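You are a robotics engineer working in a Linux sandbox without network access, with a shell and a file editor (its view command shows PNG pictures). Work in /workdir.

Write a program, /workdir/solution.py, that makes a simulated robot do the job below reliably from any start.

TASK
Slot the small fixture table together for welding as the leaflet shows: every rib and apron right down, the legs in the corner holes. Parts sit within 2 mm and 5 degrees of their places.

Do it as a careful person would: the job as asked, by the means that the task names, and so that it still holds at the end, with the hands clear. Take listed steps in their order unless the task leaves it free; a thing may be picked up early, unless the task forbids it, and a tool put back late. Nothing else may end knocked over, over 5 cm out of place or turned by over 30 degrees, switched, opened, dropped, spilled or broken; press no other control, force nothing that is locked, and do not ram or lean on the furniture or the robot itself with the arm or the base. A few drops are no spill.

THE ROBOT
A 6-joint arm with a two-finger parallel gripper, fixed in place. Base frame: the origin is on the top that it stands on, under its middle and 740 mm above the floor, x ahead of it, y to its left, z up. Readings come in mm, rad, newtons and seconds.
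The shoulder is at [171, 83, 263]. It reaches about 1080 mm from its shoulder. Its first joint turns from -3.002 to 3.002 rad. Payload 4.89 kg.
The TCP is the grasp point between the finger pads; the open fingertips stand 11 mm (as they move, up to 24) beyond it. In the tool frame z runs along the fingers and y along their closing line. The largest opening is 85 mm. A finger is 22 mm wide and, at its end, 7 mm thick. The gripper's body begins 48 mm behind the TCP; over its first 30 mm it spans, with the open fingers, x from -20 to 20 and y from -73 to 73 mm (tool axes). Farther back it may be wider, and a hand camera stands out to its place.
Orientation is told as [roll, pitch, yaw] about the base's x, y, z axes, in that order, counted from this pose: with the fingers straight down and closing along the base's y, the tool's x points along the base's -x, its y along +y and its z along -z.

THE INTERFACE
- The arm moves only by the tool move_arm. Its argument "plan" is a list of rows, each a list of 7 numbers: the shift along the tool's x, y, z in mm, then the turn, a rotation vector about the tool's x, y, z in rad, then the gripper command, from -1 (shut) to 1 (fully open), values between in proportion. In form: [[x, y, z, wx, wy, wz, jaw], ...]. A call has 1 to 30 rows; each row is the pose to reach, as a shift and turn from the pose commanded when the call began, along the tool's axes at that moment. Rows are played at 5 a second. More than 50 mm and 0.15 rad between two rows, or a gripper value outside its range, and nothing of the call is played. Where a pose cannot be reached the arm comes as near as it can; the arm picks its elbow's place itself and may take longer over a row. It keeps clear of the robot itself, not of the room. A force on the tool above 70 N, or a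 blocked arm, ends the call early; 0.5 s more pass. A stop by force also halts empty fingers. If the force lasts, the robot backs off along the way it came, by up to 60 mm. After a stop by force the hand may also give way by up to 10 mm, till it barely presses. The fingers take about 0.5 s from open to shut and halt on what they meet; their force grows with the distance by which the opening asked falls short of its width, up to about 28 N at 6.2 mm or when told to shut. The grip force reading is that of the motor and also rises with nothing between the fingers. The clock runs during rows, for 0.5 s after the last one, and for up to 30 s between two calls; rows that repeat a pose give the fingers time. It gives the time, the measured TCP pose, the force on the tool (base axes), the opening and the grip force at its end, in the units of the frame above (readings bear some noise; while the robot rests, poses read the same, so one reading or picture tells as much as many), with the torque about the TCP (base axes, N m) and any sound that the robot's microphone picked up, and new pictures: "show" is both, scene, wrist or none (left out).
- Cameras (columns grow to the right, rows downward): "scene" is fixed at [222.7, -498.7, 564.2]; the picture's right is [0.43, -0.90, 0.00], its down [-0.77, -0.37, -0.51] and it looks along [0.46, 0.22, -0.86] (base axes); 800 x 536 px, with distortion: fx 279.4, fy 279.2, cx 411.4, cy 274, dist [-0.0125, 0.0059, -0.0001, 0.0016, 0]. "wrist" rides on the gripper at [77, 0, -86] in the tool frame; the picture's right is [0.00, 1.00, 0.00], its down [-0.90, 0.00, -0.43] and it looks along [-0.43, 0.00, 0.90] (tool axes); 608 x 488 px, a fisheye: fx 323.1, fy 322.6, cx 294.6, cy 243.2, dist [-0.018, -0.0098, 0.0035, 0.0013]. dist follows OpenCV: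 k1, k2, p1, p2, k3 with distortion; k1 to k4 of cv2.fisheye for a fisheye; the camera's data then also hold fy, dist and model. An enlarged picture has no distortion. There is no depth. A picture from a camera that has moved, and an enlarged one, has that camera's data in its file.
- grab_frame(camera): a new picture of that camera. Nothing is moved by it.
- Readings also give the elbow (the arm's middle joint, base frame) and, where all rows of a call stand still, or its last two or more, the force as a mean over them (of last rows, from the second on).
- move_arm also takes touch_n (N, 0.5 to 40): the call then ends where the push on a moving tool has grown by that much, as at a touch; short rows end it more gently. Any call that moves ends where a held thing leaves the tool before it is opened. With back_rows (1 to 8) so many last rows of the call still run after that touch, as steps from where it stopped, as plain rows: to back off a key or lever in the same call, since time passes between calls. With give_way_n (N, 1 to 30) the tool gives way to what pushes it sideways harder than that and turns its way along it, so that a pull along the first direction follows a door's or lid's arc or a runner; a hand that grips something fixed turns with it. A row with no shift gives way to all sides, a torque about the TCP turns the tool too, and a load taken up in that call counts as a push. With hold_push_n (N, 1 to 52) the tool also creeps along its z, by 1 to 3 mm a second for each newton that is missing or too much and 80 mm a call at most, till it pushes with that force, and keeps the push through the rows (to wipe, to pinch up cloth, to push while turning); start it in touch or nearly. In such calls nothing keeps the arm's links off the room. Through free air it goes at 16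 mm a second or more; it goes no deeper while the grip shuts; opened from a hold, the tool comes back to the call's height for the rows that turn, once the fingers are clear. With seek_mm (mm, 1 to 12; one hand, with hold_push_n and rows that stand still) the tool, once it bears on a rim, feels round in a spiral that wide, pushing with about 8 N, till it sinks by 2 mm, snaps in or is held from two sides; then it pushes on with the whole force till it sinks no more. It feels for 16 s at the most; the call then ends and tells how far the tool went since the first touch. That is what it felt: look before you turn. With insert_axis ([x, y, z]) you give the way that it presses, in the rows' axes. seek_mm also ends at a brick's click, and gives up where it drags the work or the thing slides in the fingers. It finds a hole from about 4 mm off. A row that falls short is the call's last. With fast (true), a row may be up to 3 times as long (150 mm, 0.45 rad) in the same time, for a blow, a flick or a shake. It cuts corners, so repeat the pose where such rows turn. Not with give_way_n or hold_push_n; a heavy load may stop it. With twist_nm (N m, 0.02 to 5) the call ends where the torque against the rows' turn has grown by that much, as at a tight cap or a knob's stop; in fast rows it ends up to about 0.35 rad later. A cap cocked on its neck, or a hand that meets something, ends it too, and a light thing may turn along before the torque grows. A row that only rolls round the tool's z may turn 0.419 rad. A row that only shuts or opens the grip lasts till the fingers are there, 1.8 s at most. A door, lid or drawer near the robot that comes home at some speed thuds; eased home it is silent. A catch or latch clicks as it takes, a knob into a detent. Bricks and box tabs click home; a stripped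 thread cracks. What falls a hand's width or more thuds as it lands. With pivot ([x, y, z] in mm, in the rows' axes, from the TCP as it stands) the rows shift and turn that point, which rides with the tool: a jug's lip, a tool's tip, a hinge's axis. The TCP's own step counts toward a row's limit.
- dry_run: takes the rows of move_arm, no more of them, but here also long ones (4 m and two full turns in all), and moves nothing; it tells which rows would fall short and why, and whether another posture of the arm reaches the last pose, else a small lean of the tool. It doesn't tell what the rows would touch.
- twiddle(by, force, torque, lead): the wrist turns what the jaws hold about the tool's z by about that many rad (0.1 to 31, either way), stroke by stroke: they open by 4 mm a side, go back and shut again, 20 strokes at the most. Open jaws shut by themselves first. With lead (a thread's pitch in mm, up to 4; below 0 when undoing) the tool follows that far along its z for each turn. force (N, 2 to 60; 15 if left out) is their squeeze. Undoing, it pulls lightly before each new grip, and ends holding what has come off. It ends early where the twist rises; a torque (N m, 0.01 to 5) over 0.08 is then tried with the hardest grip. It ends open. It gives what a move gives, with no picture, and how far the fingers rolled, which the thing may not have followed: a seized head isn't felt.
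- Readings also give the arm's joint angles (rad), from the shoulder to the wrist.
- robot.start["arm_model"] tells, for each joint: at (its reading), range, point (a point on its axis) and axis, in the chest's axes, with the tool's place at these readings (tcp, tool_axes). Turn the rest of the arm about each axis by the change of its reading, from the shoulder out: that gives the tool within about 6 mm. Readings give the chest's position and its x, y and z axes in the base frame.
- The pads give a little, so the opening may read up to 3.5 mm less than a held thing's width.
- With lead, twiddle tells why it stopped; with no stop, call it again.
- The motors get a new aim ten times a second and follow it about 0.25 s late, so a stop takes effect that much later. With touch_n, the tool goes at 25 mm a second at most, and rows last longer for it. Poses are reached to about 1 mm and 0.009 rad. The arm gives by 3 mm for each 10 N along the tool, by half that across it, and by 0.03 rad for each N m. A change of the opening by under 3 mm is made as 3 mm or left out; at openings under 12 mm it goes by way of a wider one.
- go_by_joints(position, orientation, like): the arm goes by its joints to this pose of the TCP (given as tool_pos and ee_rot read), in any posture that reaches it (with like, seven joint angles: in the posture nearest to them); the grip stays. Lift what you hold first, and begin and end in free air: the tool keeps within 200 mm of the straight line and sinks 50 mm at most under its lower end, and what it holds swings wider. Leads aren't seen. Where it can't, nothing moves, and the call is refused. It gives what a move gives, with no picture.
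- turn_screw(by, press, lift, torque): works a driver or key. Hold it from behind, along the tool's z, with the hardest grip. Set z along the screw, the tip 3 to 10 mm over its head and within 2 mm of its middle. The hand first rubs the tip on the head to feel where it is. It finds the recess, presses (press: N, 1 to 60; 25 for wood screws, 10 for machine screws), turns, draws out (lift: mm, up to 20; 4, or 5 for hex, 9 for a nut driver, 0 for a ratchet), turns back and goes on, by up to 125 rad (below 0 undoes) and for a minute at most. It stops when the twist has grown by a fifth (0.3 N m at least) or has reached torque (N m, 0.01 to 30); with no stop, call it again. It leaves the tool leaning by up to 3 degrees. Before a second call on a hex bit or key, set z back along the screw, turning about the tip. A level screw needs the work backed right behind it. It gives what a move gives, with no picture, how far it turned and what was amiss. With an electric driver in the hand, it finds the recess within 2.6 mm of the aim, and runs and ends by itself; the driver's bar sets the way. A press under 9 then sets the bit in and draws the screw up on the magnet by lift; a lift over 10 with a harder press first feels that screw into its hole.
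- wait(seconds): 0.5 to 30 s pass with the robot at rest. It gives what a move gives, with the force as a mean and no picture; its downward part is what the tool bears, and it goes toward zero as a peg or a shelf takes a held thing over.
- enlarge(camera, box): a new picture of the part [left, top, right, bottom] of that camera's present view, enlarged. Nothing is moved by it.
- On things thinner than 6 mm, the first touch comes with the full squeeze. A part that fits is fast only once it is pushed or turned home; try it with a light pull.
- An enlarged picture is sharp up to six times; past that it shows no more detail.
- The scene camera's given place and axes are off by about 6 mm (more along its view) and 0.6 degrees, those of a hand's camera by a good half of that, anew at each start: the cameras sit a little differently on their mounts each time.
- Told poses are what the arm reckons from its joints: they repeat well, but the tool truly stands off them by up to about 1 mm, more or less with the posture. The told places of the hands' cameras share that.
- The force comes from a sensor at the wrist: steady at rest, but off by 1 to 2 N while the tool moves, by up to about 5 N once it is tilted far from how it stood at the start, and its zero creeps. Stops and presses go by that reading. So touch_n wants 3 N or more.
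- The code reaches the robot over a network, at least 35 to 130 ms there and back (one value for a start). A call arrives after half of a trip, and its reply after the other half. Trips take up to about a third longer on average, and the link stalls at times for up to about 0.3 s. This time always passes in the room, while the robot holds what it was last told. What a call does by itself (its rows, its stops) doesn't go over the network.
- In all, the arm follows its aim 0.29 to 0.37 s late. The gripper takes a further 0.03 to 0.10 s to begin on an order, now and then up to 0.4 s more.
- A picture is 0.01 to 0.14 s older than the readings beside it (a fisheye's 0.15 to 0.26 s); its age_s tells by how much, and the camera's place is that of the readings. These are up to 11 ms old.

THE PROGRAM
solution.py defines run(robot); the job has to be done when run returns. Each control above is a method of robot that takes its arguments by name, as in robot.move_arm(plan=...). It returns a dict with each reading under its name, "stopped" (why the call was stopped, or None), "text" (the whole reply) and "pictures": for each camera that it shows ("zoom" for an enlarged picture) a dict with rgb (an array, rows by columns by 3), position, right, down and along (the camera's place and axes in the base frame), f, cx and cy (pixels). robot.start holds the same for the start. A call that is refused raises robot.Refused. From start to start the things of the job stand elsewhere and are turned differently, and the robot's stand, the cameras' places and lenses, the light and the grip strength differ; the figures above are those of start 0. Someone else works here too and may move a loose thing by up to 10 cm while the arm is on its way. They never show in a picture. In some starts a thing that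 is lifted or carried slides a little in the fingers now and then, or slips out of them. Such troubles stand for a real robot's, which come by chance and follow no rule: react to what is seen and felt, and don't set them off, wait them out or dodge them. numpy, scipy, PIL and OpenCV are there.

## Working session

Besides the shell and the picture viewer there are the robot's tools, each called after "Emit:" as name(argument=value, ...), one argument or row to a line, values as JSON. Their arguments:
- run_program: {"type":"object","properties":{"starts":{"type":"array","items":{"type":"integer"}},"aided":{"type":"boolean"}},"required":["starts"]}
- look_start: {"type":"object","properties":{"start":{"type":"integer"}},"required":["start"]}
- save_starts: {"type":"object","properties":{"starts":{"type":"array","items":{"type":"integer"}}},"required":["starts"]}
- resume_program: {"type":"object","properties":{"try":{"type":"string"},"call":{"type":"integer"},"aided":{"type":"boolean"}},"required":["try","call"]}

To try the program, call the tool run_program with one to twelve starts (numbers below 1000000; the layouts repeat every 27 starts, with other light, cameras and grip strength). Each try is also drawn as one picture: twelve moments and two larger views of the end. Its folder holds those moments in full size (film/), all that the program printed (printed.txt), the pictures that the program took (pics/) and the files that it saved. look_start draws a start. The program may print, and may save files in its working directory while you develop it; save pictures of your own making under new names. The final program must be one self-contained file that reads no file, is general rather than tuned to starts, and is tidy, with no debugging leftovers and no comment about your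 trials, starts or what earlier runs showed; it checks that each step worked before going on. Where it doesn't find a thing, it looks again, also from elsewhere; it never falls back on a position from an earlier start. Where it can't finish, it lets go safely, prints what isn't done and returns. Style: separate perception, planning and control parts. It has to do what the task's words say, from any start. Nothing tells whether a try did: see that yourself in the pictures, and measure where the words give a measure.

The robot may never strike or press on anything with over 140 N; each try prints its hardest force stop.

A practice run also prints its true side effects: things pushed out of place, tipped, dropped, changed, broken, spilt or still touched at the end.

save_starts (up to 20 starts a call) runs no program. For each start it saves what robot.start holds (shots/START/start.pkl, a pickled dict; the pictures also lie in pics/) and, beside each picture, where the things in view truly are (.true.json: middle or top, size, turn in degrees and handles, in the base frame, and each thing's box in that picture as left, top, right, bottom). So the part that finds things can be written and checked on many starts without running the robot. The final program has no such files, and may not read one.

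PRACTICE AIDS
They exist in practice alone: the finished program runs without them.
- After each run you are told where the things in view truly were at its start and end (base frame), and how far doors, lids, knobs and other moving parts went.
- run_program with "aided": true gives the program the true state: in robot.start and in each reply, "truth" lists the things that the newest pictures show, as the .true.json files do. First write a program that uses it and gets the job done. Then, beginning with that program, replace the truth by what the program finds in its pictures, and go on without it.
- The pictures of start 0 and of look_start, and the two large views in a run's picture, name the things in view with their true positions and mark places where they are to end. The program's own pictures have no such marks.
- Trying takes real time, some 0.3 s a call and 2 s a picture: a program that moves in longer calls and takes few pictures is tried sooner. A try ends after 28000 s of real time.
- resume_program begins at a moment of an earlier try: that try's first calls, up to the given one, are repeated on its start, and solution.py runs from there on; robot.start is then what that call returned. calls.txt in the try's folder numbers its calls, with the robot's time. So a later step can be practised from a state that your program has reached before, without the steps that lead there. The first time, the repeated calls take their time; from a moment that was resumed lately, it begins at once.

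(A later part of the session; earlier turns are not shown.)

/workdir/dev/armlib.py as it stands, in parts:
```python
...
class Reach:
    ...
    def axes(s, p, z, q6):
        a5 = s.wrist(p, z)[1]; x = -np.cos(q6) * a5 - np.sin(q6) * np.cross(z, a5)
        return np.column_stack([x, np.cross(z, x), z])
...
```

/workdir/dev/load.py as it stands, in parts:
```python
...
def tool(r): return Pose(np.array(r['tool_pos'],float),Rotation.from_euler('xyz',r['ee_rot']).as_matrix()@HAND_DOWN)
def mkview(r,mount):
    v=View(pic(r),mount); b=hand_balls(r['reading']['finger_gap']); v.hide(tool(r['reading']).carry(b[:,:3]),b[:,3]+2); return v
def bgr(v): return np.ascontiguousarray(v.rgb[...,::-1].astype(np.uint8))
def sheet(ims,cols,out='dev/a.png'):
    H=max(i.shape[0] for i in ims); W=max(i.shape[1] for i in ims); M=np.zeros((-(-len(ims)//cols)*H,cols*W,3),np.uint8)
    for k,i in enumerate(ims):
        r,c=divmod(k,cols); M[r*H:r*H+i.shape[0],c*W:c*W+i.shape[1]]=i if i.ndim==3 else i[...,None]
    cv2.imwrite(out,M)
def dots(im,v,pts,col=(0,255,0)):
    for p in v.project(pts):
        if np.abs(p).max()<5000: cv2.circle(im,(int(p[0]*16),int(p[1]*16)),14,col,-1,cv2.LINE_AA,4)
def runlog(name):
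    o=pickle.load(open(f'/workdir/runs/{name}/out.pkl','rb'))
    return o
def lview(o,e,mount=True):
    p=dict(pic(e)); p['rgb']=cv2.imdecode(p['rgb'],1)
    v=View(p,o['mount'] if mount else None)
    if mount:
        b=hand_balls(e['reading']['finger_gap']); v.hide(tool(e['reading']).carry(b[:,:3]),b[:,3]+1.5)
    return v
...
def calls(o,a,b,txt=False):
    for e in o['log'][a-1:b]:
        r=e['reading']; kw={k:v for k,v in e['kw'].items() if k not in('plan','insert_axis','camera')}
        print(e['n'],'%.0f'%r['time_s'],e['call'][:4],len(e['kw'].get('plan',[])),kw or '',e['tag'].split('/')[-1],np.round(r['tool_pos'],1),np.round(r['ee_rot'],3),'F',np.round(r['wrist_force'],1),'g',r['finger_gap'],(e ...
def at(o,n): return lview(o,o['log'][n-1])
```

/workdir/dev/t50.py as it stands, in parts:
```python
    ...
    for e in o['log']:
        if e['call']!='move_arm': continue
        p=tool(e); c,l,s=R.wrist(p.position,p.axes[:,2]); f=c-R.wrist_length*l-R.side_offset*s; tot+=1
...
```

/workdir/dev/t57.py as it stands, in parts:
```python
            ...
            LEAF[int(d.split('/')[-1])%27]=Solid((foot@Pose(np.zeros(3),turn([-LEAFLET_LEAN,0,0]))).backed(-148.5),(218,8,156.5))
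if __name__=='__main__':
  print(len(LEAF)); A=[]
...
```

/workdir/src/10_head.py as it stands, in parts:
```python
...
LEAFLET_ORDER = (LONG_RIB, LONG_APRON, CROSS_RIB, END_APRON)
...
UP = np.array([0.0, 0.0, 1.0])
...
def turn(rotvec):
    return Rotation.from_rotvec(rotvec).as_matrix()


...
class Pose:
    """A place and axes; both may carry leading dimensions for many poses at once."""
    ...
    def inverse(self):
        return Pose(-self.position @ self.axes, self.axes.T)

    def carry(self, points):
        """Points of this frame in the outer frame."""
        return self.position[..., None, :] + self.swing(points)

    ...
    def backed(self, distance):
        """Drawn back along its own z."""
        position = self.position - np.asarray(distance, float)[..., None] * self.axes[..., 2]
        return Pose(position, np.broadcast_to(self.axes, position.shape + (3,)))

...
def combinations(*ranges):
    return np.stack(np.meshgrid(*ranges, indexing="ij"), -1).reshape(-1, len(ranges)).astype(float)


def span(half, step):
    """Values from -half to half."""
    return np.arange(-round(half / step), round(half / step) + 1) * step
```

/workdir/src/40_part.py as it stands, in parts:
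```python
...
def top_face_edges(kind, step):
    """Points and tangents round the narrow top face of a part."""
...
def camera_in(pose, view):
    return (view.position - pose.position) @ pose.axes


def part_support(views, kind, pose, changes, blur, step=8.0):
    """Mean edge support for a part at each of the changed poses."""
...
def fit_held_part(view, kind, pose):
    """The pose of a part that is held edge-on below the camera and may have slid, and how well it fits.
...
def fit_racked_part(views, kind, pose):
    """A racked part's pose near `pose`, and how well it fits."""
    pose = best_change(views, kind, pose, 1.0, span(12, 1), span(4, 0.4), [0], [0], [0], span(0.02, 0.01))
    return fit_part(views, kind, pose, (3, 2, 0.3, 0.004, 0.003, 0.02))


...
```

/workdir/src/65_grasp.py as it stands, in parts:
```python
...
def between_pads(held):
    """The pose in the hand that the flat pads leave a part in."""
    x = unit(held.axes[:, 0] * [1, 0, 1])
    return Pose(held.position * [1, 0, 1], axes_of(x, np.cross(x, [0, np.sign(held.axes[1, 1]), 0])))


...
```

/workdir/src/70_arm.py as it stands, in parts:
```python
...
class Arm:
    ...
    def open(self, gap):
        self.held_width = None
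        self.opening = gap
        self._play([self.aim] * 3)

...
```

View /workdir/dev/a.png

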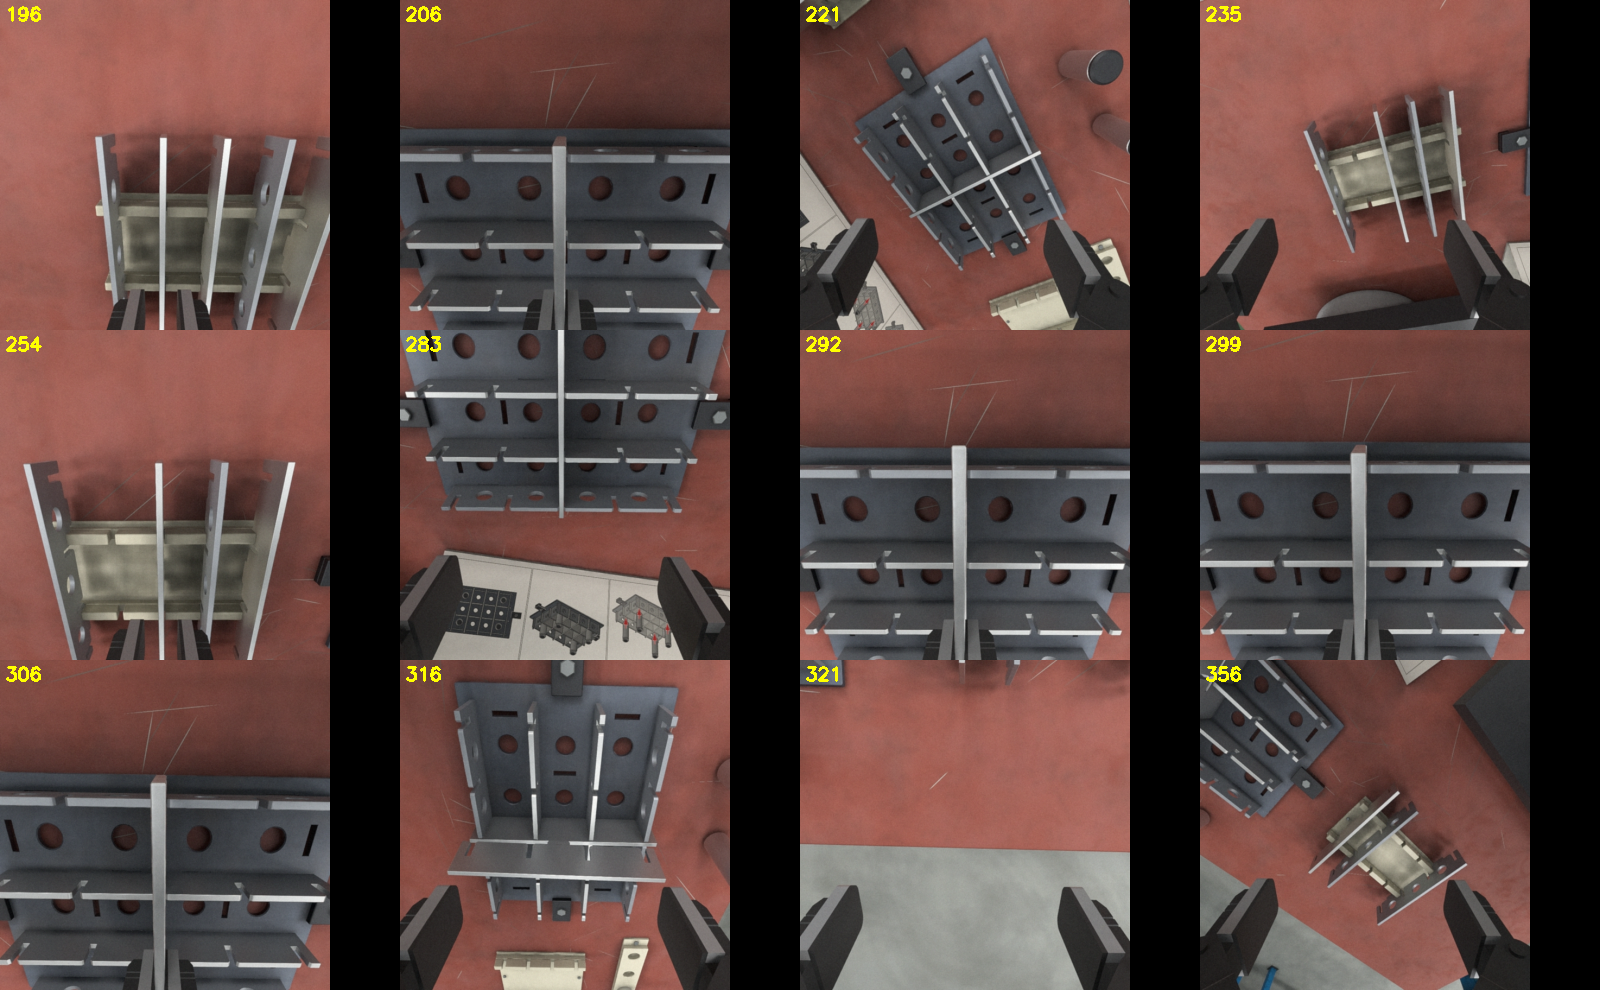

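```bash
cd /workdir; cat src/40_part.py; cat runs/031_start325/pics/206_zoom.json | head -c 900; grep -E "fit_held_part|lower" runs/032_start325/trace.txt | cut -c1-200
```

```text
# ======================================================================================
# Perception: ribs and aprons
# ======================================================================================

@dataclass(eq=False)
class Part:
    kind: Kind
    pose: Pose
    racked: bool = False


@functools.cache
def part_outline(kind, step):
    """Points along a part's outline in its middle plane, their outward normals, and a mark
    on those of the top, the bottom and the ends."""
    half, rows = kind.length / 2, []

    def line(start, end, normal, outer, least=1):
        count = max(least, round(np.hypot(*np.subtract(end, start)) / step))
        for t in (np.arange(count) + 0.5) / count:
            x, z = np.add(start, t * np.subtract(end, start))
            rows.append([x, 0, z, normal[0], 0, normal[1], outer])

    def broken_line(z, normal, gaps):
        stops = [-half, *sorted(x + side * width for x, width in gaps for side in (-1, 1)), half]
        for start, end in zip(stops[::2], stops[1::2]):
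            line((start, z), (end, z), normal, True)

    notches = [(x, 4.0) for x in kind.notches]
    broken_line(0, (0, 1), notches if kind.lengthwise else [])
    broken_line(-BODY_HEIGHT, (0, -1), [(x, 10.5) for x in kind.tabs] + ([] if kind.lengthwise else notches))
    mouth = -2.0 if kind.lengthwise else 2.0 - BODY_HEIGHT
    for side in (-1, 1):
        line((side * half, 0), (side * half, -BODY_HEIGHT), (side, 0), True, 3)
        for x in kind.notches:
            line((x + side * 2.4, mouth), (x + side * 2.4, -NOTCH_DEPTH), (-side, 0), False)
    for x in kind.tabs:
        line((x - 8, -BODY_HEIGHT - TAB_HEIGHT), (x + 8, -BODY_HEIGHT - TAB_HEIGHT), (0, -1), False)
    for x in kind.holes:
        for angle in np.arange(0.4, 2 * np.pi, np.pi / 4):
            rows.append([x + 8 * np.cos(angle), 0, 8 * np.sin(angle) - BODY_HEIGHT / 2,
                         -np.cos(angle), 0, -np.sin(angle), False])
    rows = np.array(rows)
    return rows[:, :3], rows[:, 3:6], rows[:, 6] > 0


def top_face_edges(kind, step):
    """Points and tangents round the narrow top face of a part."""
    points, normals, _ = part_outline(kind, step)
    top = points[(normals[:, 2] == 1) & (points[:, 2] == 0)]
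    ends = [(x, y, 0) for x in (-kind.length / 2, kind.length / 2) for y in (-1, -0.5, 0, 0.5, 1)]
    if kind.lengthwise:
        ends += [(x + side * NOTCH_MOUTH / 2, y, 0) for x in kind.notches for side in (-1, 1) for y in (-0.8, 0, 0.8)]
    sides = np.concatenate([top + [0, side * TOP_FACE / 2, 0] for side in (-1, 1)])
    return np.concatenate([sides, ends]), np.array([[1.0, 0, 0]] * len(sides) + [[0, 1.0, 0]] * len(ends))


def part_edges(kind, camera, step):
    """Points and tangents of the edges that show from `camera`, all in the part's frame."""
    if abs(camera[1]) < 0.15 * np.linalg.norm(camera) and camera[2] > 0:
        return top_face_edges(kind, step)
    points, normals, outer = part_outline(kind, step)
    face = np.array([0, np.sign(camera[1]) * THICKNESS / 2, 0])
    wall_shows = outer & ((unit(camera - points) * normals).sum(1) > 0.25)
    tangents = np.cross([0, 1.0, 0], normals)
    return np.concatenate([points + face, points[wall_shows] - face]), np.concatenate([tangents, tangents[wall_shows]])


def camera_in(pose, view):
    return (view.position - pose.position) @ pose.axes


def part_support(views, kind, pose, changes, blur, step=8.0):
    """Mean edge support for a part at each of the changed poses."""
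    total, count, most = np.zeros(len(changes)), np.zeros(len(changes)), 0
    for view in views:
        points, tangents = part_edges(kind, camera_in(pose, view), step)
        most += len(points)
        for first in range(0, len(changes), 2000):
            batch = slice(first, first + 2000)
            poses = pose.nudged(changes[batch])
            support, seen = edge_support(view, poses.carry(points), poses.swing(tangents), blur)
            total[batch] += support.sum(1)
            count[batch] += seen.sum(1)
    return total / np.maximum(count, 0.3 * most)


def best_change(views, kind, pose, blur, *ranges):
    changes = combinations(*ranges)
    return pose.nudged(changes[np.argmax(part_support(views, kind, pose, changes, blur))])


def fit_edges(views, edges_of, pose, doubt, reaches):
    """Fits a pose to the pictures; `doubt` is its standard deviation beforehand, in its own axes.

    `edges_of(pose, view)` gives the model's points and tangents. Returns the pose and the share
    of visible edge points that were found within a pixel.
    """
    doubt = np.asarray(doubt, float)
    change = np.zeros(6)
    for reach in reaches:
        now, matches = pose.nudged(change * doubt), []
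        for view in views:
            points, tangents = edges_of(now, view)
            pixels, normals, height = find_edges(view, view.rgb, now.carry(points), now.swing(tangents), reach)
            seen = view.clear(view.project(now.carry(points)), reach + 3)
            matches.append((view, points, (pixels, normals, np.clip(height / EDGE_CONTRAST - 0.3, 0, 1)), seen))

        def misfit(x):
            moved = pose.nudged(x * doubt)
            return np.concatenate([edge_misfit(view, moved.carry(points), found) for view, points, found, _ in matches])

        def softened(x, scale=max(0.5, reach / 4)):
            error = misfit(x) / scale
            return np.concatenate([np.sign(error) * np.sqrt(np.log1p(error ** 2)), x])

        change = least_squares(softened, change, diff_step=1e-3, max_nfev=20).x
    weight = np.concatenate([found[2] for _, _, found, _ in matches])
    visible = sum(seen.sum() for *_, seen in matches)
    return pose.nudged(change * doubt), np.sum(np.abs(misfit(change)) < weight) / max(visible, 10)


def fit_part(views, kind, pose, doubt, reaches=(4, 2, 2)):
    return fit_edges(views, lambda now, view: part_edges(kind, camera_in(now, view), 3.0), pose, doubt, reaches)


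def fit_held_part(view, kind, pose):
    """The pose of a part that is held edge-on below the camera and may have slid, and how well it fits.

    The width of its top face tells its height only roughly, so it counts as sunk only where that is plain.
    """
    found = best_change([view], kind, pose, 1.0,
                        [0], span(2.4, 0.12), np.arange(-24, 12, 1.5), [0], [0], span(0.008, 0.002))
    found = best_change([view], kind, found, 1.2, span(6, 0.3), [0], span(12 * kind.lengthwise, 0.5), [0], [0], [0])
    found, share = fit_part([view], kind, found, (2, 1, 2, 1e-4, 0.004, 0.005))
    risen = (pose.inverse() @ found).position[2]
    if risen > -2:
        found, _ = fit_part([view], kind, found.backed(risen), (2, 1, 0.05, 1e-4, 0.004, 0.005))
    return found, share


def fit_seated_part(view, kind, seat):
    """The pose of a part in or over its seat in a picture from the side, and how well it fits."""
    pose = best_change([view], kind, seat, 1.2, [0], [0], np.arange(-1, 30, 0.6), [0], span(0.16, 0.006), [0])
    return fit_part([view], kind, pose, (1, 0.1, 3, 0.002, 0.03, 0.001))


def find_rack(views, plate, kinds):
    """The poses of the row of parts of these two kinds that stands in its rack."""
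    length, count = kinds[0].length, sum(len(kind.places) for kind in kinds)
    angle = plate.yaw + (0 if kinds[0].lengthwise else np.pi / 2)
    grid = level_grid(plate.centre, (560, 560), 1.0, RACKED_TOP, angle)[:, ::4]
    support, seen = np.sum([edge_support(view, grid, heading(angle), 0.7) for view in views], 0, float)
    edge = support / np.maximum(seen, 2)
    face = np.minimum(np.roll(edge, 2, 0), np.roll(edge, -2, 0))
    within, round_about = (ndimage.uniform_filter1d(face, int(size / 8) * 2 + 1, 1) for size in (length, length + 60))
    part = ndimage.maximum_filter1d(within - 0.5 * round_about, 3, 0)
    offsets = (np.arange(count) - (count - 1) / 2) * RACK_PITCH
    row = sum(np.roll(part, int(offset), 0) for offset in offsets)
    middle = grid[np.unravel_index(np.argmax(row), row.shape)]
    return [Pose(middle + offset * heading(angle + np.pi / 2), turn(UP * angle)) for offset in offsets]


def fit_racked_part(views, kind, pose):
    """A racked part's pose near `pose`, and how well it fits."""
    pose = best_change(views, kind, pose, 1.0, span(12, 1), span(4, 0.4), [0], [0], [0], span(0.02, 0.01))
    return fit_part(views, kind, pose, (3, 2, 0.3, 0.004, 0.003, 0.02))


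def hole_support(view, apron, pose):
    """How well a picture from the side shows an apron's holes in a part at this pose."""
    points, normals, _ = part_outline(apron, 8.0)
    rims = slice(-8 * len(apron.holes), None)
    face = points[rims] + [0, np.sign(camera_in(pose, view)[1]) * THICKNESS / 2, 0]
    support, seen = edge_support(view, pose.carry(face), pose.swing(np.cross([0, 1.0, 0], normals[rims])), 1.2)
    return support.sum() / max(seen.sum(), 8)


{"position": [235.0, -400.3, 184.4], "right": [0.0054, 1.0, -0.006], "down": [0.8653, -0.0016, 0.5012], "along": [0.5012, -0.0079, -0.8653], "f": 472.3, "cx": 302.9, "cy": 486.9, "age_s": 0.184} 137   359 fit_held_part long rib d[0.64 0.55 0.02] r[-0. -3. -4.] 1.00 [0.2s]
 139   363 lower 0.11 [0.0s]
 156   410 fit_held_part long rib d[0.45 0.65 0.01] r[-0. -0. -5.] 0.89 [0.3s]
 158   414 lower 0.08 [0.0s]
 175   460 fit_held_part long apron d[ 0.71  0.54 -5.63] r[ 0.  3. -4.] 1.00 [0.2s]
 177   464 lower -0.25 [0.0s]
 194   505 fit_held_part long apron d[0.06 0.28 0.01] r[ 0.  2. -4.] 0.91 [0.2s]
 196   509 lower -0.22 [0.0s]
 217   564 fit_held_part cross rib d[ -0.02   0.51 -20.35] r[-0.  0.  1.] 0.62 [0.1s]
 219   571 lower -1.86 [0.0s]
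 237   619 fit_held_part cross rib d[-1.8   0.29  0.01] r[ 0.  2. -1.] 0.95 [0.2s]
 240   628 lower -0.71 [0.0s]
 376   996 fit_held_part cross rib d[-1.8   0.58  0.01] r[0. 2. 1.] 0.98 [0.2s]
 380  1007 SEEK advance_part/seat_part/slot_in/lower stopped in row 4: it sank and bears again, or is held from two sides; the commanded pose is now the measured one
 380  1007 lower -1.35 [0.0s]
 401  1061 fit_held_part end apron d[-1.51  0.11  0.01] r[-0. -3. -5.] 0.98 [0.2s]
 404  1070 SEEK advance_part/seat_part/slot_in/lower stopped in row 4: it sank and bears again, or is held from two sides; the commanded pose is now the measured one
 404  1070 lower -0.56 [0.0s]
 423  1121 fit_held_part end apron d[-0.97  0.62 -0.  ] r[-0. -1. -3.] 0.98 [0.1s]
 426  1132 SEEK advance_part/seat_part/slot_in/lower stopped in row 4: it sank and bears again, or is held from two sides; the commanded pose is now the measured one
 426  1132 lower 7.36 [0.0s]
 450  1196 lower 0.56 [0.0s]
 477  1262 lower 0.36 [0.0s]
 502  1334 SEEK advance_leg/set_leg/lower None
 502  1334 lower -0.54 [0.0s]
 525  1389 lower -0.72 [0.0s]
```

```bash
cd /workdir; cat src/20_view.py
```

```text
# ======================================================================================
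# Perception: pictures
# ======================================================================================

EDGE_CONTRAST = 20.0  # grey levels of an edge that counts by half


class View:
    """A picture with its camera. `mount` is the shift and turn from the told to the true camera."""

    def __init__(self, picture, mount=None):
        self.rgb = np.asarray(picture["rgb"], np.float32)
        self.hidden = np.zeros(self.rgb.shape[:2], bool)
        self.cache = {}
        self.size = self.rgb.shape[1::-1]
        self.focal = np.array([picture["f"], picture.get("fy", picture["f"])], float)
        self.centre = np.array([picture["cx"], picture["cy"]], float)
        self.fisheye = picture.get("model") == "fisheye"
        self.dist = np.array(picture.get("dist", np.zeros(5)), float)
        self.told_position = np.array(picture["position"], float)
        left, _, right = np.linalg.svd(np.column_stack([picture[k] for k in ("right", "down", "along")]))
        self.told_axes = left @ right
        self.set_mount(np.zeros(6) if mount is None else mount)

    def set_mount(self, mount):
        self.position = self.told_position + self.told_axes @ mount[:3]
        self.axes = self.told_axes @ turn(mount[3:])

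    def project(self, points):
        local = (np.asarray(points, float) - self.position) @ self.axes
        if self.fisheye:
            off = np.maximum(np.hypot(local[..., 0], local[..., 1]), 1e-9)
            angle = np.arctan2(off, local[..., 2])
            flat = local[..., :2] * (self._bent(np.minimum(angle, 1.6)) / off)[..., None]
        else:
            flat = local[..., :2] / np.maximum(local[..., 2:], 1e-3)
        return flat * self.focal + self.centre

    def _bent(self, angle):
        return angle * np.polyval([*self.dist[3::-1], 1.0], angle ** 2)

    def rays(self, pixels):
        flat = (np.asarray(pixels, float) - self.centre) / self.focal
        if self.fisheye:
            off = np.maximum(np.linalg.norm(flat, axis=-1, keepdims=True), 1e-9)
            table = np.linspace(0, 1.6, 400)
            angle = np.interp(off, self._bent(table), table)
            local = np.concatenate([flat / off * np.sin(angle), np.cos(angle)], -1)
        else:
            local = unit(np.concatenate([flat, np.ones_like(flat[..., :1])], -1))
        return local @ self.axes.T

    def on_level(self, pixels, z):
        """Where the rays through these pixels meet the level z."""
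        rays = self.rays(pixels)
        return self.position + rays * ((z - self.position[2]) / np.minimum(rays[..., 2:], -1e-3))

    def hide(self, centres, radii):
        """Marks what these balls cover, and a fisheye's dark rim, as hidden."""
        mask = np.zeros(self.hidden.shape, np.uint8)
        sight = centres - self.position
        rims = self.project(centres + unit(np.cross(sight, self.axes[:, 0])) * radii[:, None])
        for pixel, rim, ahead in zip(self.project(centres), rims, unit(sight) @ self.axes[:, 2]):
            if ahead > 0.4:
                cv2.circle(mask, tuple(int(c) for c in pixel), int(np.linalg.norm(rim - pixel)) + 1, 1, -1)
        if self.fisheye:
            rows, columns = np.indices(mask.shape)
            mask[np.hypot(columns - self.centre[0], rows - self.centre[1]) > 1.03 * self.focal[0]] = 1
        self.hidden |= mask > 0

    def clear(self, pixels, margin=2.0):
        """Whether these pixels lie within the picture and beside the hand."""
        kept = np.clip(pixels, margin, np.array(self.size) - 1 - margin)
        column, row = np.moveaxis((kept + 0.5).astype(int), -1, 0)
        return (kept == pixels).all(-1) & ~self.hidden[row, column]

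    def nearness(self, points):
        """How much this picture counts for small things at these points: 1 nearby, less from afar."""
        return np.minimum(400 / np.linalg.norm(points - self.position, axis=-1), 1) ** 3

    def gradient_products(self, blur):
        """Products of the blurred picture's slopes, scaled to the squared height of a step."""
        if blur not in self.cache:
            soft = cv2.GaussianBlur(self.rgb, (0, 0), blur)
            dx, dy = (cv2.Sobel(soft, cv2.CV_32F, *order) * (np.hypot(blur, 0.9) * 2.5 / 8)
                      for order in ((1, 0), (0, 1)))
            products = [(a * b).mean(-1) for a, b in ((dx, dx), (dx, dy), (dy, dy))]
            self.cache[blur] = np.dstack(products).astype(np.float32)
        return self.cache[blur]


def sample(image, pixels):
    """Bilinear values of an image at these pixels."""
    count = pixels.size // 2
    rows = np.zeros((count // 2048 + 1, min(count + 1, 2048), 2), np.float32)
    rows.reshape(-1, 2)[:count] = np.clip(pixels, -1e4, 1e4).reshape(-1, 2)
    values = cv2.remap(image, rows, None, cv2.INTER_LINEAR, borderMode=cv2.BORDER_REPLICATE)
    return values.reshape(-1, *image.shape[2:])[:count].reshape(pixels.shape[:-1] + image.shape[2:])


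def image_normals(view, points, tangents):
    """The pixels of points on edges, and the unit normals of these edges in the picture."""
    pixels = view.project(points)
    along = unit(view.project(points + 0.05 * tangents) - pixels + 1e-9)
    return pixels, along[..., ::-1] * [-1, 1]


def find_edges(view, image, points, tangents, reach):
    """Seeks a step in `image` within `reach` pixels across each edge point.

    Returns the pixels found, the normals there and the height of each step (0 where there is
    none). In a one-channel image the side to the tangent's left has to be the brighter one.
    """
    pixels, normals = image_normals(view, points, tangents)
    steps = np.arange(-reach - 1.5, reach + 1.51, 0.25)
    line = pixels[:, None] + steps[None, :, None] * normals[:, None]
    sideways = normals[:, None, ::-1] * [1, -1]
    profile = sum(sample(image, line + s * sideways) for s in (-1, 0, 1)) / 3
    slope = -ndimage.gaussian_filter1d(profile, 3.0, axis=1, order=1, mode="nearest") * 10
    if slope.ndim == 3:
        slope = np.sqrt((slope ** 2).mean(2))
    is_peak = (slope[:, 6:-6] >= slope[:, 5:-7]) & (slope[:, 6:-6] >= slope[:, 7:-5])
    nearness = 1 / (1 + (steps[6:-6] / reach) ** 2)
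    best = 6 + np.argmax(slope[:, 6:-6] * is_peak * nearness, axis=1)
    before, peak, after = (slope[np.arange(len(best)), best + k] for k in (-1, 0, 1))
    found = (peak >= before) & (peak >= after) & view.clear(pixels, reach + 3)
    offset = steps[best] + 0.125 * (after - before) / np.maximum(2 * peak - before - after, 1e-6) * found
    return pixels + offset[:, None] * normals, normals, np.maximum(peak, 0) * found


def edge_support(view, points, tangents, blur):
    """How well the picture bears out each edge point (0 to 1), and whether it can show it at all."""
    pixels, normals = image_normals(view, points, tangents)
    xx, xy, yy = np.moveaxis(sample(view.gradient_products(blur), pixels), -1, 0)
    nx, ny = normals[..., 0], normals[..., 1]
    across = xx * nx * nx + 2 * xy * nx * ny + yy * ny * ny
    excess = np.sqrt(np.maximum(across - 4 * (xx + yy - across), 0))
    seen = view.clear(pixels)
    return excess / (excess + EDGE_CONTRAST) * seen, seen


def level_grid(middle, half, scale, z, angle=0.0):
    """Points of a level grid with `scale` points a mm; its columns run along `angle`."""
    along, across = (np.arange(-h * scale, h * scale + 0.5) / scale for h in half)
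    origin = np.array([middle[0], middle[1], z], float)
    return origin + along[None, :, None] * heading(angle) + across[:, None, None] * heading(angle + np.pi / 2)


def redness(rgb):
    """High on the bench top, near zero on grey things."""
    return (rgb[..., 0] - (rgb[..., 1] + rgb[..., 2]) / 2) / (rgb.sum(-1) + 30)


def best_apart(places, scores, distance, count):
    """Indices of the best places that lie at least `distance` from each other."""
    chosen, scores = [], np.array(scores, float)
    while len(chosen) < count and scores.size and scores.max() > 0:
        chosen.append(int(np.argmax(scores)))
        scores[np.linalg.norm(places - places[chosen[-1]], axis=-1) < distance] = 0
    return chosen


def edge_misfit(view, points, edges):
    """Distance in pixels from projected points to the edges that were found for them."""
    pixels, normals, weight = edges
    return ((view.project(points) - pixels) * normals).sum(1) * weight
```

```bash
cd /workdir; cat > dev/t52.py <<'EOF'
exec(open('dev/load.py').read())
import json
o=runlog('032_start325')
calls(o,210,222)
e=o['log'][216]; print([t for t in e['truth'] if 'cross' in t['name']][:3])
e2=o['log'][236]; print([t for t in e2['truth'] if 'cross' in t['name']][:3])
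ims=[bgr(at(o,217)),bgr(at(o,237))]+[cv2.imread(f'runs/031_start325/pics/{n}_zoom.png') for n in (206,292,299,306)]
print(ims[0].shape)
ims=[cv2.resize(i[230:560,250:360],None,fx=2.5,fy=2.5,interpolation=cv2.INTER_CUBIC) for i in ims]
sheet(ims,6)
EOF
python dev/t52.py
```

```text
210 540 move 2  reach_for [343.5 -74.2 124.2] [ 0.    -0.084  3.136] F [-0.4  1.5  0. ] g 17.5   
211 547 move 30 {'touch_n': 5} reach_for [338.  -74.4  51.4] [ 0.    -0.084  3.136] F [-0.7  2.  -0.2] g 17.5   
212 549 move 6 {'touch_n': 5} reach_for [337.4 -74.9  44.8] [ 0.    -0.082  3.136] F [0.1 1.9 0.2] g 17.5   
213 551 move 4  take_part [337.3 -74.6  44.7] [-0.002 -0.084  3.138] F [ 1.5  1.5 -0.5] g 4.0   
214 554 move 12 {'touch_n': 20} take_part [337.1 -74.3  69. ] [ 0.    -0.082  3.137] F [-0.1  1.6 -2.3] g 4.0   
215 561 move 30  slot_in [ 323.3 -357.3  109.5] [ 0.023 -0.052 -0.464] F [-0.5  2.1 -2.2] g 4.0   
216 564 move 10  slot_in [ 321.  -400.1  104.6] [ 0.    -0.079 -0.002] F [-0.6  1.5 -2. ] g 4.0   
217 564 enla 0 {'box': [175, 0, 415, 320]} slot_in [ 321.  -400.1  104.6] [ 0.    -0.079 -0.002] F [-0.6  1.5 -2. ] g 4.0   
218 565 move 2  slot_in [ 319.8 -400.4  105.1] [ 0.    -0.079 -0.002] F [ 0.1  0.9 -2.4] g 4.0   
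219 571 move 26 {'touch_n': 7} set_down [ 320.6 -400.2   59.3] [ 0.002 -0.083  0.   ] F [ 0.3  1.5 -1.1] g 4.0 stopped in row 26: the force on the tool changed b  
220 573 move 3  release [ 320.7 -400.2   59.3] [ 0.002 -0.083  0.   ] F [-0.5  1.5  0.4] g 16.8   
221 575 move 6  release [ 316.3 -400.6  103.8] [ 0.    -0.083  0.   ] F [-0.1  0.6 -0.6] g 16.8   
222 580 move 21  look_from [ 329.3 -337.   183.9] [ 0.    -0.201 -1.573] F [-0.6  1.5 -0.1] g 16.8   
[{'name': 'cross rib', 'centre': [330.0, -182.0, 27.0], 'size': [170.0, 4.0, 46.0], 'yaw': -180.0, 'tilt': 0, 'foot_top_z': [5.0, 50.0]}, {'name': 'cross rib', 'centre': [330.0, -110.0, 27.0], 'size': [170.0, 4.0, 46.0], 'yaw': -180.0, 'tilt': 0, 'foot_top_z': [5.0, 50.0]}, {'name': 'cross rib', 'centre': [329.0, -400.0, 88.0], 'size': [170.0, 4.0, 46.0], 'yaw': 0.0, 'tilt': 0, 'foot_top_z': [65.0, 111.0]}]
[{'name': 'cross rib', 'centre': [330.0, -182.0, 27.0], 'size': [170.0, 4.0, 46.0], 'yaw': -180.0, 'tilt': 0, 'foot_top_z': [5.0, 50.0]}, {'name': 'cross rib', 'centre': [328.0, -451.0, 88.0], 'size': [170.0, 4.0, 46.0], 'yaw': 0.0, 'tilt': 0, 'foot_top_z': [66.0, 111.0]}, {'name': 'cross rib', 'centre': [330.0, -400.0, 23.0], 'size': [170.0, 4.0, 46.0], 'yaw': 0.0, 'tilt': 0, 'foot_top_z': [1.0, 46.0]}]
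(608, 608, 3)
```

View /workdir/dev/a.png

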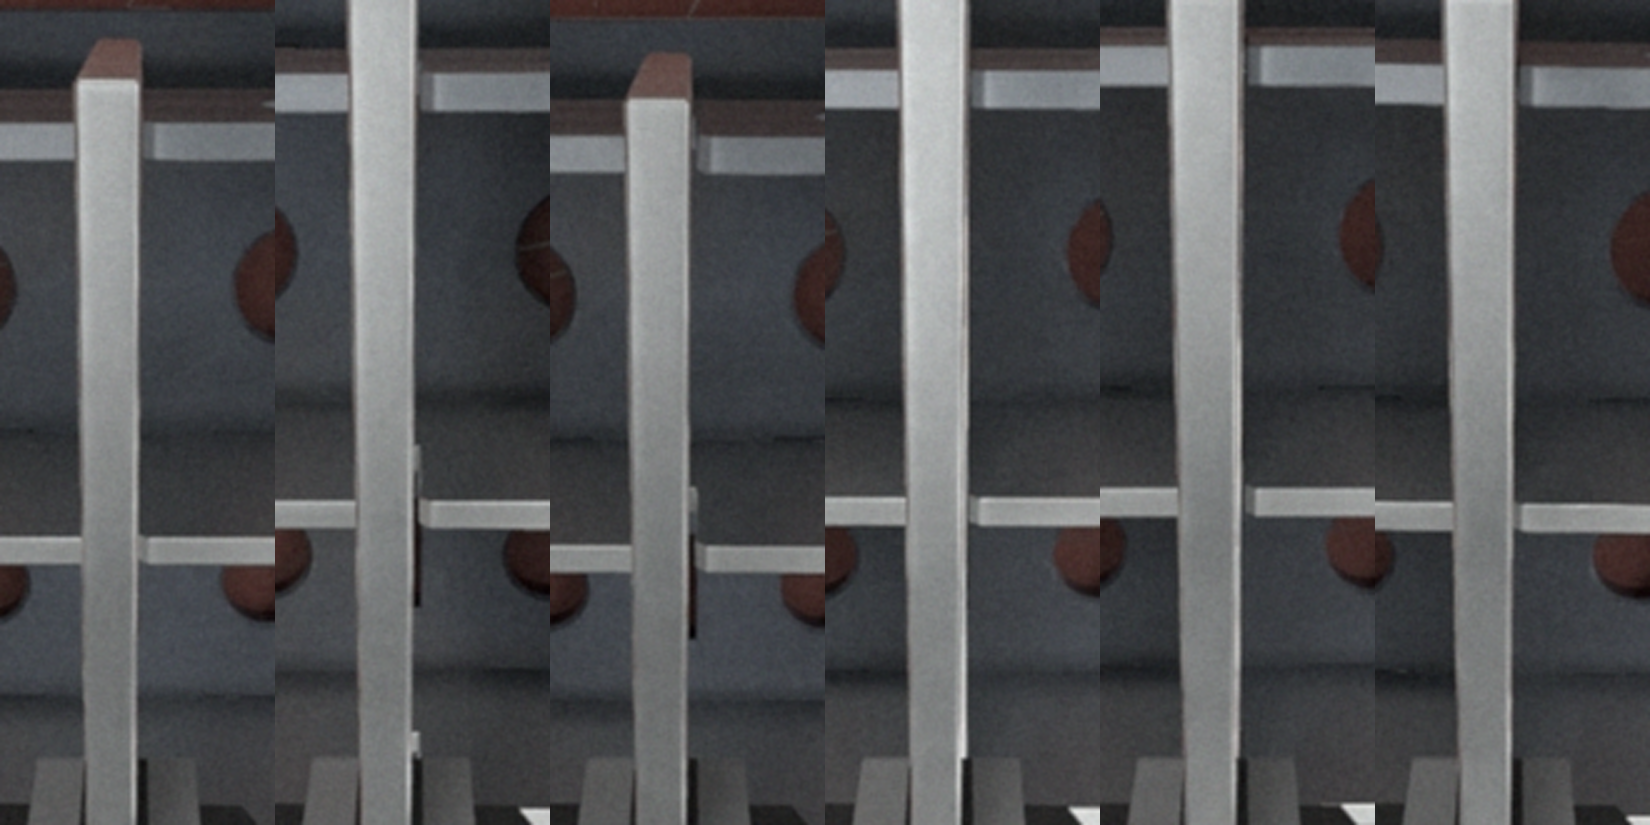

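```bash
cd /workdir; cat > dev/t52.py <<'EOF'
exec(open('dev/load.py').read())
o=runlog('032_start325')
calls(o,222,241)
for n in (209,213,214,215,216,217,218,219,220,221,223,236,237,238,239,240):
    e=o['log'][n-1]; print(n,np.round(e['reading']['tool_pos'],1),[(t['centre'],t['tilt']) for t in e.get('truth',[]) if 'cross' in t['name'] and t['centre'][1]<-300])
EOF
python dev/t52.py | cut -c1-170; awk '$1>=205 && $1<=240' runs/032_start325/trace.txt | cut -c1-170
```

```text
222 580 move 21  look_from [ 329.3 -337.   183.9] [ 0.    -0.201 -1.573] F [-0.6  1.5 -0.1] g 16.8   
223 581 move 3  look_from [ 329.3 -337.   183.9] [ 0.    -0.201 -1.571] F [-0.8  1.4  0. ] g 85.1   
224 581 enla 0 {'box': [140, 90, 450, 370]} look_from [ 329.3 -337.   183.9] [ 0.    -0.201 -1.571] F [-0.8  1.4  0. ] g 85.1   
225 587 move 24  look_from [ 438.6 -583.3  288.9] [0.003 0.438 2.925] F [-0.1  0.6 -0.2] g 85.1   
226 587 grab 0  look_from [ 438.6 -583.3  288.9] [0.003 0.438 2.925] F [-0.1  0.6 -0.2] g 85.1   
227 593 move 21  take_part [ 338.3 -110.6  123.1] [ 0.005 -0.084  3.135] F [-0.3  1.6  0. ] g 17.2   
228 593 enla 0 {'box': [175, 0, 415, 320]} take_part [ 338.3 -110.6  123.1] [ 0.005 -0.084  3.135] F [-0.3  1.6  0. ] g 17.2   
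229 594 move 2  reach_for [ 338.3 -110.6  123.1] [ 0.005 -0.084  3.135] F [-0.3  1.4  0.1] g 17.2   
230 596 move 2  reach_for [ 337.3 -111.   123.9] [ 0.005 -0.084  3.135] F [-0.7  1.8 -0.1] g 17.2   
231 602 move 30 {'touch_n': 5} reach_for [ 331.2 -111.4   51.5] [ 0.005 -0.084  3.135] F [-0.4  2.3 -0.4] g 17.2   
232 604 move 6 {'touch_n': 5} reach_for [ 330.9 -111.1   44.1] [ 0.005 -0.086  3.135] F [-0.3  2.3 -0.1] g 17.2   
233 606 move 4  take_part [ 331.2 -110.3   44.2] [ 0.004 -0.086  3.138] F [-1.2  5.8  0.7] g 4.0   
234 609 move 12 {'touch_n': 20} take_part [ 330.8 -111.1   69.1] [ 0.006 -0.084  3.134] F [-0.1  2.2 -2.3] g 4.0   
235 616 move 30  slot_in [ 326.3 -405.9  109.1] [ 0.025 -0.052 -0.463] F [ 0.2  1.9 -1.8] g 4.0   
236 619 move 10  slot_in [ 325.8 -450.5  105.1] [-0.007 -0.082 -0.005] F [ 0.5  1.8 -2. ] g 4.0   
237 619 enla 0 {'box': [175, 0, 415, 320]} slot_in [ 325.8 -450.5  105.1] [-0.007 -0.082 -0.005] F [ 0.5  1.8 -2. ] g 4.0   
238 621 move 3  slot_in [ 326.7 -450.1   85.1] [-0.002 -0.089 -0.007] F [-1.2  1.6 -1.4] g 4.0   
239 622 move 2  slot_in [ 328.6 -450.4   84.9] [-0.002 -0.089  0.002] F [-0.8  1.6 -1.4] g 4.0   
240 628 move 26 {'touch_n': 7} set_down [ 328.3 -450.2   39.7] [-0.002 -0.086  0.002] F [-0.1  1.4 -1.9] g 4.0 stopped in row 26: the force on the tool changed b  
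241 629 move 3  release [ 328.3 -450.2   39.8] [-0.002 -0.086  0.002] F [ 0.   1.2 -0.1] g 16.8   
209 [343.5 -74.2 124.2] []
213 [337.3 -74.6  44.7] []
214 [337.1 -74.3  69. ] []
215 [ 323.3 -357.3  109.5] [([330.0, -360.0, 92.0], 2)]
216 [ 321.  -400.1  104.6] [([329.0, -400.0, 88.0], 0)]
217 [ 321.  -400.1  104.6] [([329.0, -400.0, 88.0], 0)]
218 [ 319.8 -400.4  105.1] [([328.0, -400.0, 88.0], 0)]
219 [ 320.6 -400.2   59.3] [([329.0, -400.0, 42.0], 0)]
220 [ 320.7 -400.2   59.3] [([330.0, -400.0, 23.0], 0)]
221 [ 316.3 -400.6  103.8] [([330.0, -400.0, 23.0], 0)]
223 [ 329.3 -337.   183.9] [([330.0, -400.0, 23.0], 0)]
236 [ 325.8 -450.5  105.1] [([328.0, -451.0, 89.0], 0), ([330.0, -400.0, 23.0], 0)]
237 [ 325.8 -450.5  105.1] [([328.0, -451.0, 88.0], 0), ([330.0, -400.0, 23.0], 0)]
238 [ 326.7 -450.1   85.1] [([329.0, -450.0, 69.0], 0), ([330.0, -400.0, 23.0], 0)]
239 [ 328.6 -450.4   84.9] [([331.0, -450.0, 68.0], 0), ([330.0, -400.0, 23.0], 0)]
240 [ 328.3 -450.2   39.7] [([330.0, -450.0, 23.0], 0), ([330.0, -400.0, 23.0], 0)]
 207   531 surest_leg P[ 439.1 -735.8   86.2] -> P[ 438.7 -735.8   86.1] [0. 0. 1.] [1.2s]
 207   531 plan_seating Move(cost 0.12 w4 P[ 328.9 -400.4   46. ]) [0.0s]
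 209   539 fit_racked_part cross rib d[ 0.04 -0.09  0.23] r[-0.  1.  1.] 1.00 [0.1s]
 217   564 fit_held_part cross rib d[ -0.02   0.51 -20.35] r[-0.  0.  1.] 0.62 [0.1s]
 219   571 lower -1.86 [0.0s]
 224   581 fit_seated_part cross rib d[ 0.1  -0.06 -0.14] r[-4.  0.  0.] 0.77 [0.1s]
 226   587 plan_seating Move(cost 0.00 w4 P[ 328.9 -450.4   46. ]) [0.0s]
 228   593 fit_racked_part cross rib d[-0.04  0.02  0.12] r[-0.  0.  1.] 1.00 [0.1s]
 237   619 fit_held_part cross rib d[-1.8   0.29  0.01] r[ 0.  2. -1.] 0.95 [0.2s]
 240   628 lower -0.71 [0.0s]
```

```bash
cd /workdir; cat > dev/t53.py <<'EOF'
exec(open('dev/load.py').read())
o=runlog('032_start325')
def prior(o,n):
    # the held pose as the job reckons it: racked fit at the grasp
    log=o['log']; g=max(i for i in range(n) if log[i]['tag'].endswith('take_part') and log[i]['call']=='move_arm' and log[i]['reading']['finger_gap']<6 and 'touch_n' not in log[i]['kw'])
    z=max(i for i in range(g) if log[i]['call']=='enlarge')
    hand=tool(log[g]); t=min(log[z]['truth'],key=lambda t:np.linalg.norm(np.array(t['centre'])-hand.position)); K={k.name:k for k in LEAFLET_ORDER}[t['name']]
    p,_=fit_racked_part([lview(o,log[z])],K,Pose(np.array(t['centre'])+22.5*UP,turn(UP*np.radians(t['yaw']))))
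    return K,tool(log[n-1]['reading'])@between_pads(hand.inverse()@p)
if __name__=='__main__':
  ims=[]
  for n in (217,237):
    v=at(o,n); kind,pose=prior(o,n); print(pose.position, camera_in(pose,v))
    ch=combinations([0], span(2.4, 0.12), np.arange(-24, 12, 1.5), [0], [0], span(0.008, 0.002))
    s=part_support([v],kind,pose,ch,1.0); 
    for z in np.arange(-24,12,3): i=np.argmax(np.where(ch[:,2]==z,s,0)); print(z,round(s[i],3),ch[i,[1,5]],end=' | ')
    f,sh=fit_held_part(v,kind,pose); print('\n',(pose.inverse()@f).position,sh)
    im=bgr(v); P,T=top_face_edges(kind,8.); dots(im,v,pose.carry(P),(0,255,0)); dots(im,v,f.carry(P),(0,0,255)); im[v.hidden]//=2
    ims.append(cv2.resize(im[180:608,230:380],None,fx=2.4,fy=2.4))
  sheet(ims,2)
EOF
python dev/t53.py
```

```text
[ 329.1432 -400.1163  109.5933] [-92.8341   2.3556  77.4154]
-24 0.529 [0.48  0.004] | -21 0.58 [0.84  0.006] | -18 0.54 [0.36 0.  ] | -15 0.471 [ 0.36  -0.002] | -12 0.479 [-0.6   -0.008] | -9 0.508 [-0.48  -0.008] | -6 0.471 [0.24 0.  ] | -3 0.495 [ 0.    -0.006] | 0 0.471 [ 0.12  -0.004] | 3 0.441 [ 0.    -0.006] | 6 0.507 [ 0.36  -0.002] | 9 0.496 [ 0.24  -0.004] | 
 [ -0.0053   0.5119 -20.3546] 0.6222222222222222
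[ 327.8916 -450.4739  110.5163] [-86.7967   2.3047  76.6279]
-24 0.37 [0.36  0.004] | -21 0.366 [0.24 0.  ] | -18 0.368 [ 0.12  -0.002] | -15 0.365 [ 0.12  -0.004] | -12 0.397 [-0.6   -0.008] | -9 0.458 [ 0.    -0.002] | -6 0.481 [-0.12  -0.004] | -3 0.497 [-0.12  -0.006] | 0 0.534 [ 0.    -0.004] | 3 0.555 [ 0.    -0.006] | 6 0.536 [-0.12  -0.008] | 9 0.465 [ 0.    -0.008] | 
 [-1.8041  0.2873  0.0073] 0.9487179487179487
```

View /workdir/dev/a.png

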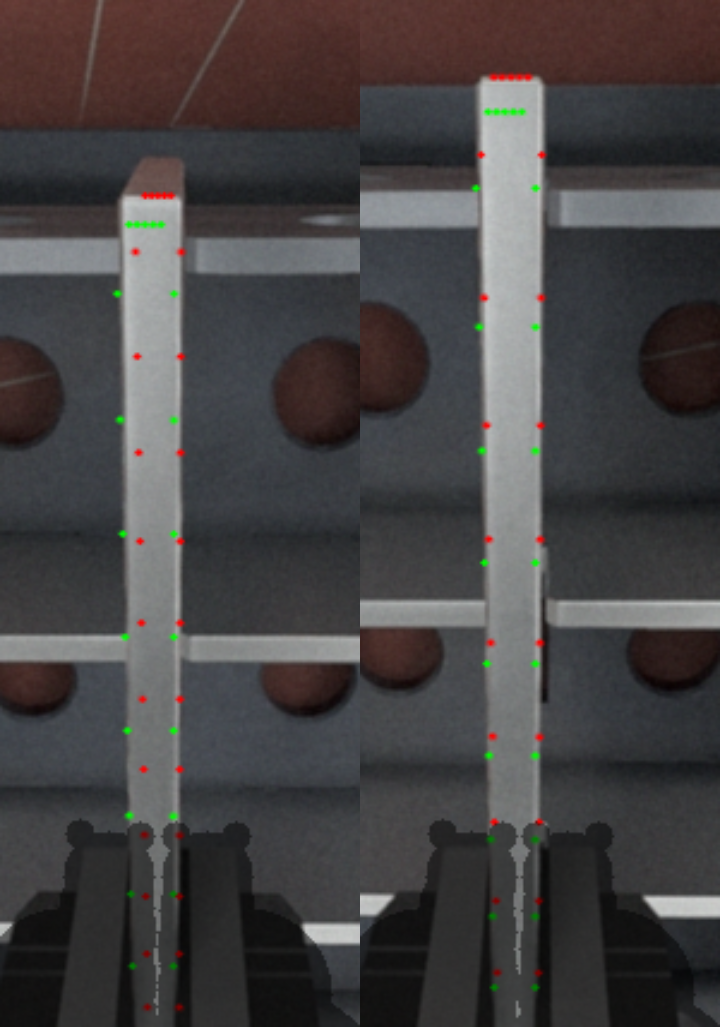

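```bash
cd /workdir; cat > dev/t54.py <<'EOF'
exec(open('dev/t53.py').read().split("if __name__")[0])
import pickle
D=[]
for nm in sorted(glob.glob('runs/*')):
    if not os.path.exists(nm+'/out.pkl') or int(nm[5:8])<13: continue
    o=runlog(nm[5:])
    for e in o['log']:
        if e['call']=='enlarge' and e['tag'].endswith('slot_in') and e.get('truth'):
            n=e['n']
            try: kind,pose=prior(o,n)
            except Exception as x: continue
            T=[t for t in e['truth'] if t['name']==kind.name]
            if not T: continue
            t=min(T,key=lambda t:np.linalg.norm(np.array(t['centre'])-pose.backed(22.5).position))
            if np.linalg.norm(np.array(t['centre'])-pose.backed(22.5).position)>30 or abs(pose.axes[2,2])<0.99: continue
            tp=[x for x in o['log'][-1].get('truth',[]) if x['name']=='long rib']
            p=dict(pic(e)); D.append(dict(run=nm[5:],n=n,kind=kind.name,pose=(pose.position,pose.axes),t=t,e={'pictures':{'z':p},'reading':e['reading']},mount=o['mount'],plate=o['plate']))
pickle.dump(D,open('dev/held.pkl','wb')); print(len(D))
EOF
time python dev/t54.py
```

```text
Traceback (most recent call last):
  File "/workdir/dev/t54.py", line 7, in <module>
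    for e in o['log']:
             ~^^^^^^^
TypeError: list indices must be integers or slices, not str

real	0m9.343s
user	0m6.904s
sys	0m1.087s
```

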